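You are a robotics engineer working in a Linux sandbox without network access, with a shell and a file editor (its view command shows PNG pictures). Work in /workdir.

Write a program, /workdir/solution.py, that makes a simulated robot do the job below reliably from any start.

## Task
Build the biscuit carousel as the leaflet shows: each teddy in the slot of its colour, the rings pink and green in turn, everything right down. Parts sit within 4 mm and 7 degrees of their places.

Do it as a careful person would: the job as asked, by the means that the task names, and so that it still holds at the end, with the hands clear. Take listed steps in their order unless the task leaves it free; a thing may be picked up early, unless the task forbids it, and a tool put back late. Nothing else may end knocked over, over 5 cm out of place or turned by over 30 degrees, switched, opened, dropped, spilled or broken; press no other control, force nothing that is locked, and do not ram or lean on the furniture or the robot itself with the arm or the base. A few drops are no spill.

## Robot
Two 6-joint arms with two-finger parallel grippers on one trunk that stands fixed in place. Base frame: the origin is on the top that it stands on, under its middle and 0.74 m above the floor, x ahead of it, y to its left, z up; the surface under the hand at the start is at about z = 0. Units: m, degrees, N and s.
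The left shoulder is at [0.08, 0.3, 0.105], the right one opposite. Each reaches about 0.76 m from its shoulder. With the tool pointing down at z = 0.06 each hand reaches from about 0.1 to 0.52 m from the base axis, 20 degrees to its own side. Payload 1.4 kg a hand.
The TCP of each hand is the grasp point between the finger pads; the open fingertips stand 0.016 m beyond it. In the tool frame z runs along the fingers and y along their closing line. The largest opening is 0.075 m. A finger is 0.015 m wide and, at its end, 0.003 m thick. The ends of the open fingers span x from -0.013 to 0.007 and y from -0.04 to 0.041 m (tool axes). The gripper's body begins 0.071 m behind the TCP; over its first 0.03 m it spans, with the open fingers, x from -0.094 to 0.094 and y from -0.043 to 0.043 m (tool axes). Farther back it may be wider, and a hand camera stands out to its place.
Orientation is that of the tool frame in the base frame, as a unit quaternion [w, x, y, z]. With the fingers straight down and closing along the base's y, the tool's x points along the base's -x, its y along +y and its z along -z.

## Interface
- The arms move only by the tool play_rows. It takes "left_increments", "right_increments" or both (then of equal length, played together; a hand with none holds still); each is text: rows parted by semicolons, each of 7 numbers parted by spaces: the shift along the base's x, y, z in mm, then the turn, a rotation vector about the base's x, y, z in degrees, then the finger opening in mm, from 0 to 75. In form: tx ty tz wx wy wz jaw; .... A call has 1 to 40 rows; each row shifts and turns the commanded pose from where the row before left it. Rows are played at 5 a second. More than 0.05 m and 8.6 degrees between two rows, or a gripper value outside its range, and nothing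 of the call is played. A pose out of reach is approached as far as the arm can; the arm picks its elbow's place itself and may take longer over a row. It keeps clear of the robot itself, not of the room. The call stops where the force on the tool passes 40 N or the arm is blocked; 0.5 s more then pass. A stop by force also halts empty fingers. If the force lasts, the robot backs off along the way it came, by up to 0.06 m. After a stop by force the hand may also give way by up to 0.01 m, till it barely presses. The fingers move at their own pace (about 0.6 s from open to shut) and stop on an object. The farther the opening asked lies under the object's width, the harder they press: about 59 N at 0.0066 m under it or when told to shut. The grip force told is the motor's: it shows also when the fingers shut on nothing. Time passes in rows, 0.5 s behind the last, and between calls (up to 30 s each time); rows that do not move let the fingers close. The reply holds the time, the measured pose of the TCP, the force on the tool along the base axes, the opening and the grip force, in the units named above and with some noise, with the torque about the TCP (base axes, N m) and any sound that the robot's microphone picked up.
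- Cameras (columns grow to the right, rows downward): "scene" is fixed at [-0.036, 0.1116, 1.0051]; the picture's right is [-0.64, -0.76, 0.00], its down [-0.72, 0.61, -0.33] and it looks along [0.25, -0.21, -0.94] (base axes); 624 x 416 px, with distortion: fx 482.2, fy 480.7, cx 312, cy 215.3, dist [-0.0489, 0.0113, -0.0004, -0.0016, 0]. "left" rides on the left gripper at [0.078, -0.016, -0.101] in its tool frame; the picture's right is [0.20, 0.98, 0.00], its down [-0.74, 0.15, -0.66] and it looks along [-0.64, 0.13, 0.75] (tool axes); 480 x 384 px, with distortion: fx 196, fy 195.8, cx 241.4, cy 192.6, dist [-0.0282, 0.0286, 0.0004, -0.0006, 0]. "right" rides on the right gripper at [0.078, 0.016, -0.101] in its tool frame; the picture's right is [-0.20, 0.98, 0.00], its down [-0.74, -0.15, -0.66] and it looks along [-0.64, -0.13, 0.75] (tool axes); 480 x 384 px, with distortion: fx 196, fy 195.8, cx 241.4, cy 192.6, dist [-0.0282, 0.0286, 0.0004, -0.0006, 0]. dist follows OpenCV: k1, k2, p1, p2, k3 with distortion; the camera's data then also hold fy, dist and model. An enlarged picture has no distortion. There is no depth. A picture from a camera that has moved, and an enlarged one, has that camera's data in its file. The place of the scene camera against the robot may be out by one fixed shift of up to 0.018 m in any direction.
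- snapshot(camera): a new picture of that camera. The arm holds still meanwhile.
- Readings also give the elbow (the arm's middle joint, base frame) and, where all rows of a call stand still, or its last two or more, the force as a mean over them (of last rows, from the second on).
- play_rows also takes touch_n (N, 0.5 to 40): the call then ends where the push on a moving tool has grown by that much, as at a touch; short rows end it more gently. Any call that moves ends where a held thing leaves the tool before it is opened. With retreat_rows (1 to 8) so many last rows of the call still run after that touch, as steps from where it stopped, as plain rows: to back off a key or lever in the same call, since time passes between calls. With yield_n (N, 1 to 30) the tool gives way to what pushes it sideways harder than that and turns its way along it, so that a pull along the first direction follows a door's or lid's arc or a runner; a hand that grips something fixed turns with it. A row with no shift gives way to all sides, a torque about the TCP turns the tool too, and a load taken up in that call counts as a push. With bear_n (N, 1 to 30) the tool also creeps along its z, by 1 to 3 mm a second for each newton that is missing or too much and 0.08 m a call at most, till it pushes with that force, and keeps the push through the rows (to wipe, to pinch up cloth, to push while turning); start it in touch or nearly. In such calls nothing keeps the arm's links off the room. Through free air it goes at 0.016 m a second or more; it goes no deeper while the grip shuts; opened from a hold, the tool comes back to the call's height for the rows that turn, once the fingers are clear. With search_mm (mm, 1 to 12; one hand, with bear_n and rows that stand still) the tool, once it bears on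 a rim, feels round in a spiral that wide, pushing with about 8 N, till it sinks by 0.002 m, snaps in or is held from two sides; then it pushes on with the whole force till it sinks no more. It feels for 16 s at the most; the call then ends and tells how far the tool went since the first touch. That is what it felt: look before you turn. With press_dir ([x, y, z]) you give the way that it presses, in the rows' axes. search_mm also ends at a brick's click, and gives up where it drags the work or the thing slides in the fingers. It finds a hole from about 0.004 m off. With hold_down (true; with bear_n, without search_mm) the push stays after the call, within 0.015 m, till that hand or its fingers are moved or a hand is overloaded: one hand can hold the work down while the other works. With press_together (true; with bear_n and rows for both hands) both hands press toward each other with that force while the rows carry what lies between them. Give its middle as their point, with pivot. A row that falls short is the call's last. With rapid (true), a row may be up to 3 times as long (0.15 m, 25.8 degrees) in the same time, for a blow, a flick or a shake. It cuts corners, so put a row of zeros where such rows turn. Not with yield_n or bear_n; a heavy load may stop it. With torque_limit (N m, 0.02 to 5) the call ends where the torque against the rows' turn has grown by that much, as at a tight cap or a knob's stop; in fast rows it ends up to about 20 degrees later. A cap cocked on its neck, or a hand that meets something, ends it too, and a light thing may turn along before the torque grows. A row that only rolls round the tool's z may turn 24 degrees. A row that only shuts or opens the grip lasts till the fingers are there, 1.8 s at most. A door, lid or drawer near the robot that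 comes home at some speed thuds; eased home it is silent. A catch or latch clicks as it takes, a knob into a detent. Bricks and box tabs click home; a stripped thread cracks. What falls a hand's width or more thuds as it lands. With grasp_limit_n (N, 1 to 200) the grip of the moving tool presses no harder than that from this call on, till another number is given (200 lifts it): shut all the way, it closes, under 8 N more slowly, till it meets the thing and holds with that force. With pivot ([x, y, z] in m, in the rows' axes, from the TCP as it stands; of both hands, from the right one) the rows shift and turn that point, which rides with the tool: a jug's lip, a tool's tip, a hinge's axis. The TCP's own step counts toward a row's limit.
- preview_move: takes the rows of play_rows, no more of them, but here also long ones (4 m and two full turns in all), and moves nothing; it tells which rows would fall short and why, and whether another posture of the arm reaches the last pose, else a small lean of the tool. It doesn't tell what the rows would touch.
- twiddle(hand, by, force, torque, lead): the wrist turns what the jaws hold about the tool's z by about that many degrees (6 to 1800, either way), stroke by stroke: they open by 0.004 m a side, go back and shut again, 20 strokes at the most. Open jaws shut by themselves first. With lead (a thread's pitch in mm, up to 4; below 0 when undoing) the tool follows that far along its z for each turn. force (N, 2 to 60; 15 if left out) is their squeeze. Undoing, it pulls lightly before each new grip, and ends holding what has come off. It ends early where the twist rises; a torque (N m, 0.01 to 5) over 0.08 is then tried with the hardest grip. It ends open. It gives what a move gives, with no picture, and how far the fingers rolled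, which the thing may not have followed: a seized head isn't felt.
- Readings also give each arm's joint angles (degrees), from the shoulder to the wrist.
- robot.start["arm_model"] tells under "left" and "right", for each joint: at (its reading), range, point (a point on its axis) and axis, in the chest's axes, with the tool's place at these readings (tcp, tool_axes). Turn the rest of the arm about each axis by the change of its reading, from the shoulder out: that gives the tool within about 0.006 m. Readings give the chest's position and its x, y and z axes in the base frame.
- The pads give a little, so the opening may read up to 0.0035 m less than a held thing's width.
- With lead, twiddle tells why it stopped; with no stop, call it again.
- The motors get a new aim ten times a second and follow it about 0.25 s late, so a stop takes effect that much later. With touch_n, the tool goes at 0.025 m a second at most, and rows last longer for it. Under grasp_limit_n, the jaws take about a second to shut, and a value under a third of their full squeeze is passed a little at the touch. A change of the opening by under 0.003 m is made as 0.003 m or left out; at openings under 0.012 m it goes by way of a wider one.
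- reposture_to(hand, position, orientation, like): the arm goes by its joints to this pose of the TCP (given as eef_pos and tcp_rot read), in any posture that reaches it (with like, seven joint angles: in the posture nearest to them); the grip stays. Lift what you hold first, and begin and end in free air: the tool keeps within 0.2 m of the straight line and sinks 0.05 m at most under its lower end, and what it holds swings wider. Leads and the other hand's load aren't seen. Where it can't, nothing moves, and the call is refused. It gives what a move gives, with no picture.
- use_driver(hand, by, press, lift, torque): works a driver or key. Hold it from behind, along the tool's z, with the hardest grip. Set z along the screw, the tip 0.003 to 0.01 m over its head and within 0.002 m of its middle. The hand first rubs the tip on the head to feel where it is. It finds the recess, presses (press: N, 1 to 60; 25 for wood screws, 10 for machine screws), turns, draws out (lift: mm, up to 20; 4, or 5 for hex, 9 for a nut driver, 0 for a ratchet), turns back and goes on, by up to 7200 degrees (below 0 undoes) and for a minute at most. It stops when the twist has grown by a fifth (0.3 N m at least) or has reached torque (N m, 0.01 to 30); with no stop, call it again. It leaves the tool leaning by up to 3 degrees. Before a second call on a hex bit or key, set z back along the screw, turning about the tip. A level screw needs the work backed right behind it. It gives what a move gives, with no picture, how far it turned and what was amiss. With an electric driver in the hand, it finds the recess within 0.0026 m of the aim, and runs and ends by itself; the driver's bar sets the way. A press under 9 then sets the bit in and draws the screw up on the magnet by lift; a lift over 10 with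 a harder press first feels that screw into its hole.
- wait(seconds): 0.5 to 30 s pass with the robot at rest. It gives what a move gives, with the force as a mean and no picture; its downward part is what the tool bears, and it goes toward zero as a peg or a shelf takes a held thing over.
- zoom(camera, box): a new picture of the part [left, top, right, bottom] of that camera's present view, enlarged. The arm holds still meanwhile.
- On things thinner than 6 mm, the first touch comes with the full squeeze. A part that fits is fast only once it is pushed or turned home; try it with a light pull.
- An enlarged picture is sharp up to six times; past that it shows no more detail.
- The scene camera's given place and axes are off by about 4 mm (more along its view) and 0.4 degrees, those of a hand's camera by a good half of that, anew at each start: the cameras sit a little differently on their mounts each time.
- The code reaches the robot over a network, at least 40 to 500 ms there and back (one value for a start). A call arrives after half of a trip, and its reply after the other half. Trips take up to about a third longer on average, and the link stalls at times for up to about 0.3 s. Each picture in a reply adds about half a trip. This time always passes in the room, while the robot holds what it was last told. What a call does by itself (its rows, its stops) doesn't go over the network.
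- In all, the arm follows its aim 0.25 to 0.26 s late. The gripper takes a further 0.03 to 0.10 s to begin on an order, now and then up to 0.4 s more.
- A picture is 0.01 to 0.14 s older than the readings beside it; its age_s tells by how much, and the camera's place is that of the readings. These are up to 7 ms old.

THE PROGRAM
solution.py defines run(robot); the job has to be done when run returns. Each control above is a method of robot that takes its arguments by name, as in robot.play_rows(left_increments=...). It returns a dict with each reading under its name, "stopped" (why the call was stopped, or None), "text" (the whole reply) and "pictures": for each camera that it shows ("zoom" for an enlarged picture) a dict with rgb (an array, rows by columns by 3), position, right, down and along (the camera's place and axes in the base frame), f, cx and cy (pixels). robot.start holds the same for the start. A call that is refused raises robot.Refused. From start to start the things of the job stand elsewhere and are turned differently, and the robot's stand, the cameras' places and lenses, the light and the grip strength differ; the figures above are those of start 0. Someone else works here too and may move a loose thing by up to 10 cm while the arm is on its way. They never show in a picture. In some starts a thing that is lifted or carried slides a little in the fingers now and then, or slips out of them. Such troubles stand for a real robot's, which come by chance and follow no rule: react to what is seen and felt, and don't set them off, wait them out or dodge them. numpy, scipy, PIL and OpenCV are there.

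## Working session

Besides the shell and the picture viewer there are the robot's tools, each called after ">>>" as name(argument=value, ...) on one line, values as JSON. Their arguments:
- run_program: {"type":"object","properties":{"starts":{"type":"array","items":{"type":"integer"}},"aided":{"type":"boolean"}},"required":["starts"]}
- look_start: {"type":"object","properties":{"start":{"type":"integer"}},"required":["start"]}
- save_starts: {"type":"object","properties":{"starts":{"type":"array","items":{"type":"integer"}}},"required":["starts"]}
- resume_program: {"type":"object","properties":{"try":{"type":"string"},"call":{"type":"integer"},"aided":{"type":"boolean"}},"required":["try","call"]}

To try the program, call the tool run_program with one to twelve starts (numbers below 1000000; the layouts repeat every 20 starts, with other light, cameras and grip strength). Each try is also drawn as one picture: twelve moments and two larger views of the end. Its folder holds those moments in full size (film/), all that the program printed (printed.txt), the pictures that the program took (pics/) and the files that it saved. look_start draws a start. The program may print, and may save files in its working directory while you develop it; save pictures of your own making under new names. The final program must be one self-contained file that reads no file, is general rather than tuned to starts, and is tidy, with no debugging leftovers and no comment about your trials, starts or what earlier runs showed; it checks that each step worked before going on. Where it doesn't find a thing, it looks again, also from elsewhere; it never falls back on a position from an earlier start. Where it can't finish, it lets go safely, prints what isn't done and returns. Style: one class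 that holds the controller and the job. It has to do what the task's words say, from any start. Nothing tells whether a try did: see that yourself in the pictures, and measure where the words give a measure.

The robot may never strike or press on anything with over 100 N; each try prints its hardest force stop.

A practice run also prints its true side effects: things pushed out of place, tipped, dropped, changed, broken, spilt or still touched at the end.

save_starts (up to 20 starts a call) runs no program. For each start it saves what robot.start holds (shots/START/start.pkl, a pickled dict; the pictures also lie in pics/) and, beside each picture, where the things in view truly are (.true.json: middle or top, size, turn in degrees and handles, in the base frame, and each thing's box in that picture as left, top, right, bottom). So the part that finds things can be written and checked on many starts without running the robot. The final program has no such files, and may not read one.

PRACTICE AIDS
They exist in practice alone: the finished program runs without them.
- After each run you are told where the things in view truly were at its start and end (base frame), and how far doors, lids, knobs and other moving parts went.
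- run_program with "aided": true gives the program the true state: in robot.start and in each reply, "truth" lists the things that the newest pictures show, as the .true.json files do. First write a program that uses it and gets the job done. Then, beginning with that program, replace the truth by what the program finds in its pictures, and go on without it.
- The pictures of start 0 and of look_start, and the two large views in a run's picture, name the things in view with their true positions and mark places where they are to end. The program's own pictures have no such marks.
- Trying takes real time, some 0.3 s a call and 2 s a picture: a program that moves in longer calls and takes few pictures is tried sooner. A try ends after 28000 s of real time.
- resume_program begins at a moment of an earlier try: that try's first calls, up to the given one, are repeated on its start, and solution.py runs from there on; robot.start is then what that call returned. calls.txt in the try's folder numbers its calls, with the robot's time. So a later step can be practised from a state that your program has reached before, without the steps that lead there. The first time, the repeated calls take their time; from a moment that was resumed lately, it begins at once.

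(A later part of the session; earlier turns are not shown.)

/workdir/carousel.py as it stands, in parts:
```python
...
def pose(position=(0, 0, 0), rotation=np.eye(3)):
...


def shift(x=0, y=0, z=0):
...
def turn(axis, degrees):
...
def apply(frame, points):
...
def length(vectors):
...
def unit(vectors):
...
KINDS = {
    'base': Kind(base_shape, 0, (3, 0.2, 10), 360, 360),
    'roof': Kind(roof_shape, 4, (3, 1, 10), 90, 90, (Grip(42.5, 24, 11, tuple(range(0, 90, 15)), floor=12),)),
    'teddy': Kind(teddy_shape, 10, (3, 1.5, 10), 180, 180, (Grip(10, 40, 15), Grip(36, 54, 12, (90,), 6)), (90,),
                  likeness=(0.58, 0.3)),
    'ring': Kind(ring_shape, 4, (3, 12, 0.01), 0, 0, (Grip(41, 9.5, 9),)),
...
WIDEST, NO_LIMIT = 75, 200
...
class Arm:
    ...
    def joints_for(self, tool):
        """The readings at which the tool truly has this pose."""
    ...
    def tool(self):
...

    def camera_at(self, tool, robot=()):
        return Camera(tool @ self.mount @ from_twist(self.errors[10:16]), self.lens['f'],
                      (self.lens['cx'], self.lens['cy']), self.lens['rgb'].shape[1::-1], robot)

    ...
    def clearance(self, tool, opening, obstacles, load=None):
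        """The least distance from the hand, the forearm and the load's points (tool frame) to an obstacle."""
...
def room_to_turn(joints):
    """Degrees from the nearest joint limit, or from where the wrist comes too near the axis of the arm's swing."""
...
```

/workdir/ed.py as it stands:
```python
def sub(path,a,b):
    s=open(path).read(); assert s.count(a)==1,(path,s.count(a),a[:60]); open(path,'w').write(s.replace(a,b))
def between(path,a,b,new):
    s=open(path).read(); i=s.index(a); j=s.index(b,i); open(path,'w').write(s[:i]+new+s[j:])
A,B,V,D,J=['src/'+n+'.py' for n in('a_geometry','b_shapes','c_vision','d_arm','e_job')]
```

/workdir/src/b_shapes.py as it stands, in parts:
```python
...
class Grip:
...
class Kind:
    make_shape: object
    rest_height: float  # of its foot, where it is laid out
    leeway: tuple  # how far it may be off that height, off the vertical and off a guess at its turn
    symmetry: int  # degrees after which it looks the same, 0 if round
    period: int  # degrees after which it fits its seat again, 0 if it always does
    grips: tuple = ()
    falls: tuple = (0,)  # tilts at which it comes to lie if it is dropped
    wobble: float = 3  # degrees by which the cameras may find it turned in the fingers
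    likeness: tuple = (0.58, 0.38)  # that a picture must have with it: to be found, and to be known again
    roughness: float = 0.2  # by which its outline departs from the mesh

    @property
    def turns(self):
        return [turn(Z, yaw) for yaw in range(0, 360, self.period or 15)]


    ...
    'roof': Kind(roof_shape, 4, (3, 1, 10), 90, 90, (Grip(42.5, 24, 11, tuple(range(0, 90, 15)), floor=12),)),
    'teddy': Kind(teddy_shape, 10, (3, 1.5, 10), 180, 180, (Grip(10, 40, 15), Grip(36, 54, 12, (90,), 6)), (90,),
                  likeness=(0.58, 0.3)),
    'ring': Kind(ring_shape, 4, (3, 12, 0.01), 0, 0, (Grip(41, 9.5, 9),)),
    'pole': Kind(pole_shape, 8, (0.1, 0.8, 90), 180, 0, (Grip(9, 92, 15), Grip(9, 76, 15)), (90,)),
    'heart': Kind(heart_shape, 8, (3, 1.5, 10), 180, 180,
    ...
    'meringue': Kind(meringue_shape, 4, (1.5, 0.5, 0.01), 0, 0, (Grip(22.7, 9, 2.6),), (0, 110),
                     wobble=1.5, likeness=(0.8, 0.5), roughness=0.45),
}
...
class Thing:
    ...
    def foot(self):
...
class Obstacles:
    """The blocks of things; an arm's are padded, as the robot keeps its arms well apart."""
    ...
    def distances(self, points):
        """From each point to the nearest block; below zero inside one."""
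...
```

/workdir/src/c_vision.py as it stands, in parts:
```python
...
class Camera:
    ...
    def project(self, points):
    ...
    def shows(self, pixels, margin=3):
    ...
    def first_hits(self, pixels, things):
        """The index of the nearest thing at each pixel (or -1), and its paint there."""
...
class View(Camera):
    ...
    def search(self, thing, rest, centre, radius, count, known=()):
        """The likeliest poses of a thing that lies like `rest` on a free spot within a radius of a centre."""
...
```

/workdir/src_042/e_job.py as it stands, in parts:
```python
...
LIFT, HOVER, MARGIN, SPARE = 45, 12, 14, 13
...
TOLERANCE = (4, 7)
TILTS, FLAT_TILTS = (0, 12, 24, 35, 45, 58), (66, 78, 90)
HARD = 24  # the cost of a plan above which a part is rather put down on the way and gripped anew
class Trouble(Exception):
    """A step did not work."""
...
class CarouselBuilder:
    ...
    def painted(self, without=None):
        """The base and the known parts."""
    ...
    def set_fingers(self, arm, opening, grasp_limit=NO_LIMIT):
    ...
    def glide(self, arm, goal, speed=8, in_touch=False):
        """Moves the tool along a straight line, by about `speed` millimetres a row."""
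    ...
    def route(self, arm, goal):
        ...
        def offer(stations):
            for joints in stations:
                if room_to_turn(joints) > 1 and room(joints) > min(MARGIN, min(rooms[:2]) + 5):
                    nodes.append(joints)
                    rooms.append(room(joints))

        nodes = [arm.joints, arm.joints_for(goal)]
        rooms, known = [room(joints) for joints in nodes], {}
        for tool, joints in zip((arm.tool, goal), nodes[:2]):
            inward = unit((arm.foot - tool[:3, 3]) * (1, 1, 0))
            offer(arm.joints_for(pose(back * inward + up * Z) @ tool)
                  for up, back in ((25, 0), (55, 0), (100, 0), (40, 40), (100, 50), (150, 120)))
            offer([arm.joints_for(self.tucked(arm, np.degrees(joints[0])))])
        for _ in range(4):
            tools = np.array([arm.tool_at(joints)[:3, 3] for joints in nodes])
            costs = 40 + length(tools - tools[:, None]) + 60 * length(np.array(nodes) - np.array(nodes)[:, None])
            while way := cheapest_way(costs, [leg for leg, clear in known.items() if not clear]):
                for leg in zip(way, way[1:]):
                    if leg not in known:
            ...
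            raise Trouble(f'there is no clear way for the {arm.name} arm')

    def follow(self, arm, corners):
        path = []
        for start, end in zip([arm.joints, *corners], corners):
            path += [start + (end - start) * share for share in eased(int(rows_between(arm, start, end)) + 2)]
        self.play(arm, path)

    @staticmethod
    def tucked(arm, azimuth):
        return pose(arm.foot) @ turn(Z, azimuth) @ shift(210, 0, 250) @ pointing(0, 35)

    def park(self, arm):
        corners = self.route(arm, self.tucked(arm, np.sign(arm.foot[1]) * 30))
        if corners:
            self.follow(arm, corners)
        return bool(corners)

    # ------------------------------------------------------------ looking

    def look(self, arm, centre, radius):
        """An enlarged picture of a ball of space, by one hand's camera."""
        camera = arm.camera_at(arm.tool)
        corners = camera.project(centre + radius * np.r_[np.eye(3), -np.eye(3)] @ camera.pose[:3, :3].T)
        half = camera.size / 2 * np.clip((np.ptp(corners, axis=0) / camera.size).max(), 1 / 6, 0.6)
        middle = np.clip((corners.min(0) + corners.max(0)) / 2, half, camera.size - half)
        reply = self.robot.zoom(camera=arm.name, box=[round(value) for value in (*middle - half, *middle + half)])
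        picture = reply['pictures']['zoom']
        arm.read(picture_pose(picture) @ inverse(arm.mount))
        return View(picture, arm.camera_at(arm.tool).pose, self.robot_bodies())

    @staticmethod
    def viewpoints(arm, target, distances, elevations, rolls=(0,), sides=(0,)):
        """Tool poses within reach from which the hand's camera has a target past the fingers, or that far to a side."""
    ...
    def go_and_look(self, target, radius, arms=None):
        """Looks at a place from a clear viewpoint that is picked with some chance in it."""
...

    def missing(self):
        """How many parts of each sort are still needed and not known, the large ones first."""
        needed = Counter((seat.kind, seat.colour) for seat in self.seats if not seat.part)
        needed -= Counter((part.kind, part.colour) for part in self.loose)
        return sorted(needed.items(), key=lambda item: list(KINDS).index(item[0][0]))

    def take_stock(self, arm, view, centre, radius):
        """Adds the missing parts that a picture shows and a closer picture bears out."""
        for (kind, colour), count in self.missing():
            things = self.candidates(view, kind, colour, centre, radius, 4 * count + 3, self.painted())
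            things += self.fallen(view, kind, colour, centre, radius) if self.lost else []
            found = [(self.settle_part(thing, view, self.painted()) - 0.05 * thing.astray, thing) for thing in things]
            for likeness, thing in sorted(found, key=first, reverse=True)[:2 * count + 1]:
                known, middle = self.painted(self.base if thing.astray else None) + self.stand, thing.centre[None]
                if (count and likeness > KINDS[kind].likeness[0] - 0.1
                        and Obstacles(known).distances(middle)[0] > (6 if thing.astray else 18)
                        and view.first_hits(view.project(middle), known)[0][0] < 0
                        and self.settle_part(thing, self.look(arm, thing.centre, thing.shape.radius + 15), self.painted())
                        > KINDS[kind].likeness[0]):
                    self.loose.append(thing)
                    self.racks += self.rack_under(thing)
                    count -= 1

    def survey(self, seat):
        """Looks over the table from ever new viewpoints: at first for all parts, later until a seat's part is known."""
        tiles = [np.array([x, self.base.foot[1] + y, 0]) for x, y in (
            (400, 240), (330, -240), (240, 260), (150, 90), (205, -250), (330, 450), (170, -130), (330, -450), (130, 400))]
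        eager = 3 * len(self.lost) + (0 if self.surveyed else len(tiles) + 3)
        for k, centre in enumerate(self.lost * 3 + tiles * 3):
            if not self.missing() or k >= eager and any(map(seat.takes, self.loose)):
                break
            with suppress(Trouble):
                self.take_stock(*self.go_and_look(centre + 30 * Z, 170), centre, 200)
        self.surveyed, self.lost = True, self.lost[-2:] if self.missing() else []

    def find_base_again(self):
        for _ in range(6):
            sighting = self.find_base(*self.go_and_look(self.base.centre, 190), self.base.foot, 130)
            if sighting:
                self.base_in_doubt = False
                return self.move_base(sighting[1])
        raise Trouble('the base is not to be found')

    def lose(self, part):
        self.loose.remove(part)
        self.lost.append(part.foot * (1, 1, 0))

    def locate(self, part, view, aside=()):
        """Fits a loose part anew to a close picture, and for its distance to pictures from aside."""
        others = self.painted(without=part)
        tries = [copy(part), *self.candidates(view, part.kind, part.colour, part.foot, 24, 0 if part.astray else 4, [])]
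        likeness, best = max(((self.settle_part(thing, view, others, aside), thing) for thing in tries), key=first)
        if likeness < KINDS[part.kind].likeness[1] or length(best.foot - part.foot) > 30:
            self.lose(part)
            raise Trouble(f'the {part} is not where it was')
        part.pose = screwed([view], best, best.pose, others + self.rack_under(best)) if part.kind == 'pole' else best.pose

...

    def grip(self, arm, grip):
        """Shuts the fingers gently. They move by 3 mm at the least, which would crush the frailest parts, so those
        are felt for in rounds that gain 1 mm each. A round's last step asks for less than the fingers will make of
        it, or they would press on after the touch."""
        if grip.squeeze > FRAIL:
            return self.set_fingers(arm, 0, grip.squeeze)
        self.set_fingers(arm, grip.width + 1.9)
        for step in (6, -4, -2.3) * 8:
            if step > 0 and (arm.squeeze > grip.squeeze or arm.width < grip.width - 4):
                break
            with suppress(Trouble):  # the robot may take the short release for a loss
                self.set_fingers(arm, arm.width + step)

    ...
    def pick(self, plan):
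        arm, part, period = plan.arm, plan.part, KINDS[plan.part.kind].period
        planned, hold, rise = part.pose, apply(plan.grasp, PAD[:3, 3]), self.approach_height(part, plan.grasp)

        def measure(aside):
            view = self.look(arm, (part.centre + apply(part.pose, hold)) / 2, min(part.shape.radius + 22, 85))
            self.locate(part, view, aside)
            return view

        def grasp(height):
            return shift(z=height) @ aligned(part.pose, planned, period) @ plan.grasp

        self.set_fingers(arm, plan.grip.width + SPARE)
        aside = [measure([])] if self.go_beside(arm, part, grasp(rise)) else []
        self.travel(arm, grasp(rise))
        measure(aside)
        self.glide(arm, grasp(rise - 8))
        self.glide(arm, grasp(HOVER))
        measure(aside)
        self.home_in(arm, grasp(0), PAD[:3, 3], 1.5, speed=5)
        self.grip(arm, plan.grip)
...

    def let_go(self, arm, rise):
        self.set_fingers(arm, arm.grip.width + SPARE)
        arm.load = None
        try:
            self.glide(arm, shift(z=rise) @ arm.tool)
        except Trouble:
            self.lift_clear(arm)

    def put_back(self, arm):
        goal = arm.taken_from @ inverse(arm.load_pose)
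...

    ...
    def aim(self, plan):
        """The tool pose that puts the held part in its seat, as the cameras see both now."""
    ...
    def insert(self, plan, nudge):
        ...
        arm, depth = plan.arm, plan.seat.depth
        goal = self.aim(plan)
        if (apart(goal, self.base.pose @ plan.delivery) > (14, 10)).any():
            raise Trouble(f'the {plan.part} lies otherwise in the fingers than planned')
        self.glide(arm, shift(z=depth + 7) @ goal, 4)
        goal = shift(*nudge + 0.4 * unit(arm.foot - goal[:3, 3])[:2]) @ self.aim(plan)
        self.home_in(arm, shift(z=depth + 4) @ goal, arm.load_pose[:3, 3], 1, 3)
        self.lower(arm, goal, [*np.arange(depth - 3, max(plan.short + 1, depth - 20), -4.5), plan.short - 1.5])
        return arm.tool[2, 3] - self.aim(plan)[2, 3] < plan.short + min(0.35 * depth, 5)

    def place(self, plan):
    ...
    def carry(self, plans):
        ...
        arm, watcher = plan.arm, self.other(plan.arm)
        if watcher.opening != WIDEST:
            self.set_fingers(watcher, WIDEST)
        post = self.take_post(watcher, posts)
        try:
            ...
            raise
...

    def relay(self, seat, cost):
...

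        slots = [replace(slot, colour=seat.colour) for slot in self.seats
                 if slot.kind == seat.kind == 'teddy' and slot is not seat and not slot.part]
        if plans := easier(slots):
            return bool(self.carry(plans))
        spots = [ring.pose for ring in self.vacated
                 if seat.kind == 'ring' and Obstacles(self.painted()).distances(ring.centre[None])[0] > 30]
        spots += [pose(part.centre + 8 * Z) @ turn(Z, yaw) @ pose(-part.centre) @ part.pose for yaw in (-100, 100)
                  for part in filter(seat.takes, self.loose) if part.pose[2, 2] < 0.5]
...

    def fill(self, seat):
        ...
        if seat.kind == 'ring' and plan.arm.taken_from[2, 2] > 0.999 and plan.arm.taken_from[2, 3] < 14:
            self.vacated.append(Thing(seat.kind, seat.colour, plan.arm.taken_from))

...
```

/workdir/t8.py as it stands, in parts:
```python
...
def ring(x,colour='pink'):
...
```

```bash
cd /workdir; export OMP_NUM_THREADS=1 OPENBLAS_NUM_THREADS=1; python3 - <<'EOF'
from ed import *
between(J,"    @staticmethod\n    def candidates(","    def missing(",'''    @staticmethod
    def candidates(view, model, centre, radius, count, known=()):
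        """Parts that a picture may show around a centre, at the height and the tilt of a model."""
        rest = pose(model.centre * (-1, -1, 0)) @ model.pose
        return [replace(model, pose=start) for start in view.search(copy(model), rest, centre, radius, count, known)]

    def fallen(self, view, kind, colour, centre, radius):
        """Parts of one sort that a picture may show astray on the table, or on or against the base or the rack."""
        supports = Obstacles([self.base, *self.racks])
        for tilt, height in product(KINDS[kind].falls, (2, 14, 26)):
            model = Thing(kind, colour, turn(X, tilt), astray=True)
            model.pose = shift(z=height) @ model.on_top
            for thing in self.candidates(view, model, centre, radius, 2, self.painted(self.base)):
                gap = supports.distances(np.array([[*thing.centre[:2], 20]]))[0]
                if gap > -3 if height < 5 else gap < 60 - 2 * height:
                    yield thing

''')
sub(J,'''            things = self.candidates(view, kind, colour, centre, radius, 4 * count + 3, self.painted())
''','''            laid_out = Thing(kind, colour, shift(z=KINDS[kind].rest_height))
            things = self.candidates(view, laid_out, centre, radius, 4 * count + 3, self.painted())
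''')
between(J,"    def survey(","    def find_base_again(",'''    def survey(self, seat):
        """Looks where parts were lost, where they are laid out, and then where least has been seen near the work:
        at first for all parts, later until a seat's part is known."""
        centres = self.lost * 3 + [np.array([x, self.base.foot[1] + y, 0]) for x, y in LAID_OUT]
        spots = np.array(list(product(range(60, 500, 40), range(-660, 661, 40), [0])), float)
        unseen = np.ones(len(spots))
        for k in range(len(centres) + 20):
            eager = k < 3 * len(self.lost) + 14 * (not self.surveyed)
            if not self.missing() or not eager and any(map(seat.takes, self.loose)):
                break
            worth = unseen * np.exp(-abs(Obstacles(self.painted()).distances(spots)) / 150)
            centre = centres[k] if k < len(centres) else spots[(np.exp(-cdist(spots, spots) / 50) @ worth).argmax()]
            unseen[length(spots - centre) < 60] *= 0.4
            with suppress(Trouble):
                arm, view = self.go_and_look(centre + 30 * Z, 170)
                self.take_stock(arm, view, centre, 200)
                pixels = view.project(spots)
                in_sight = view.shows(pixels, 25) & (view.first_hits(pixels, view.robot + self.stand)[0] < 0)
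                unseen[in_sight & (length(spots - centre) < 180)] *= 0.1
        self.surveyed, self.lost = True, self.lost[-2:] if self.missing() else []

''')
sub(J,"TILTS, FLAT_TILTS =","LAID_OUT = ((400, 240), (330, -240), (240, 260), (205, -250))  # ahead of the robot, and to the left of the base\nTILTS, FLAT_TILTS =")
sub(J,"*self.candidates(view, part.kind, part.colour, part.foot, 24, 0 if part.astray else 4, [])]","*self.candidates(view, part, part.centre, 24, 4)]")
sub(J,"length(best.foot - part.foot) > 30:","length(best.centre - part.centre) > 30:")
sub(J,"self.lost.append(part.foot * (1, 1, 0))","self.lost.append(part.centre * (1, 1, 0))")
sub(J,'''    def grip(self, arm, grip):''','''    def ready_fingers(self, arm, opening):
        """Sets empty fingers to an opening, away from anything that they could touch meanwhile."""
        if abs(arm.width - opening) > 2:
            obstacles = self.obstacles(arm, others=[], floor=-100)
            room = min(arm.clearance(arm.tool, each, obstacles) for each in np.linspace(arm.width, opening, 4))
            if room < 12 and not self.park(arm):
                raise Trouble(f'the {arm.name} hand cannot get clear')
            self.set_fingers(arm, opening)

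    def grip(self, arm, grip):''')
sub(J,"        self.set_fingers(arm, plan.grip.width + SPARE)\n        aside","        self.ready_fingers(arm, plan.grip.width + SPARE)\n        aside")
sub(J,"        if watcher.opening != WIDEST:\n            self.set_fingers(watcher, WIDEST)\n","        self.ready_fingers(watcher, WIDEST)\n")
between(J,"    def let_go(","    def put_back(",'''    def let_go(self, arm, rise):
        """Opens the fingers and takes them up, and a little toward the arm where its reach ends."""
        self.set_fingers(arm, arm.grip.width + SPARE)
        arm.load = None
        goals = [pose(rise * Z + back * arm.inward(arm.tool)) @ arm.tool for back in (0, 5, 10, 15)]
        with suppress(Trouble):
            self.glide(arm, max(goals, key=lambda goal: min(room_to_turn(arm.joints_for(goal)), 5)))

''')
sub(J,'''            inward = unit((arm.foot - tool[:3, 3]) * (1, 1, 0))
            offer(arm.joints_for(pose(back * inward + up * Z) @ tool)''','''            offer(arm.joints_for(pose(back * arm.inward(tool) + up * Z) @ tool)''')
sub(J,"0.4 * unit(arm.foot - goal[:3, 3])[:2])","0.4 * arm.inward(goal)[:2])")
sub(D,'''    def camera_at(''','''    def inward(self, tool):
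        """The level direction from a tool pose to the arm's foot."""
        return unit((self.foot - tool[:3, 3]) * (1, 1, 0))

    def camera_at(''')
sub(J,'''        return arm.tool[2, 3] - self.aim(plan)[2, 3] < plan.short + min(0.35 * depth, 5)
''','''        goal = self.aim(plan)
        off = plan.part.foot - apply(goal, arm.load_pose[:3, 3])
        return off[2] < plan.short + min(0.35 * depth, 5) and length(off[:2]) < 6
''')
sub(J,'''                 if slot.kind == seat.kind == 'teddy' and slot is not seat and not slot.part]
''','''                 if slot.kind == seat.kind == 'teddy' and slot is not seat and is_free(self.base.pose @ slot.pose, 20)]
''')
sub(J,'''        spots = [ring.pose for ring in self.vacated
                 if seat.kind == 'ring' and Obstacles(self.painted()).distances(ring.centre[None])[0] > 30]
''','''        spots = [spot for spot in self.vacated if seat.kind == 'ring' and is_free(spot, 30)]
''')
sub(J,'''        slots = [replace(''','''        def is_free(spot, room):
            parts = Obstacles([part for part in self.painted(self.base) if part.kind != 'ring' or seat.kind == 'ring'])
            return parts.distances(spot[None, :3, 3])[0] > room

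        slots = [replace(''')
sub(J,"self.vacated.append(Thing(seat.kind, seat.colour, plan.arm.taken_from))","self.vacated.append(plan.arm.taken_from)")
sub(B,"(90,), 6)), (90,),\n                  likeness","(90,), 6)), (90, 0),\n                  likeness")
sub(B,"Grip(9, 76, 15)), (90,))","Grip(9, 76, 15)), (90, 0))")
sub(B,"likeness=(0.8, 0.5)","likeness=(0.8, 0.65)")
sub(B,"# tilts at which it comes to lie if it is dropped","# tilts at which it may come to rest if it is dropped")
EOF
./build.sh; grep -n "def is_free" -A4 src/e_job.py
```

```text
806:        def is_free(spot, room):
807-            parts = Obstacles([part for part in self.painted(self.base) if part.kind != 'ring' or seat.kind == 'ring'])
808-            return parts.distances(spot[None, :3, 3])[0] > room
809-
810-        slots = [replace(slot, colour=seat.colour) for slot in self.seats
```

```bash
cd /workdir; ls; wc -l src/*.py carousel.py
```

```text
__pycache__
an1.py
an10.py
an11.py
an12.py
an13.py
an14.py
an15.py
an16.py
an2.py
an3.py
an4.py
an5.py
an6.py
an7.py
an8.py
an9.py
ax.py
ax2.py
ax2_034.pkl
ax2_035.pkl
ax3.py
bench.py
build.sh
cal_006_start12.pkl
cal_006_start4.pkl
car_old.py
carousel.py
col.py
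colplot.py
dv.py
ed.py
fing.py
full_dev.py
grips.py
grips2.py
harness.py
hb.py
kin.py
lay.py
lg.py
lib.py
lyr.py
mb.pkl
mb0.py
mb1.py
mb2.py
mb3.py
mb4.py
mb5.py
mb6.py
mb7.py
mb8.py
mb_res.pkl
meas.py
mg.py
mg2.py
miss.py
mont.py
o1.txt
o2.txt
pb.py
pics
rc.py
runs
selfcol.pkl
servo.pkl
shots
shp.py
sim.py
simfall.py
solution.py
src
src_034
src_035
src_042
src_v1
st.py
start0
t1.py
t10.py
t11.py
t12.py
t13.py
t14.py
t15.py
t16.py
t17.py
t2.py
t3.py
t4.py
t5.py
t6.py
t7.py
t8.py
t9.py
tile.py
v
vis.py
wp.py
   104 src/a_geometry.py
   288 src/b_shapes.py
   292 src/c_vision.py
   176 src/d_arm.py
   929 src/e_job.py
  1789 carousel.py
  3578 total
```

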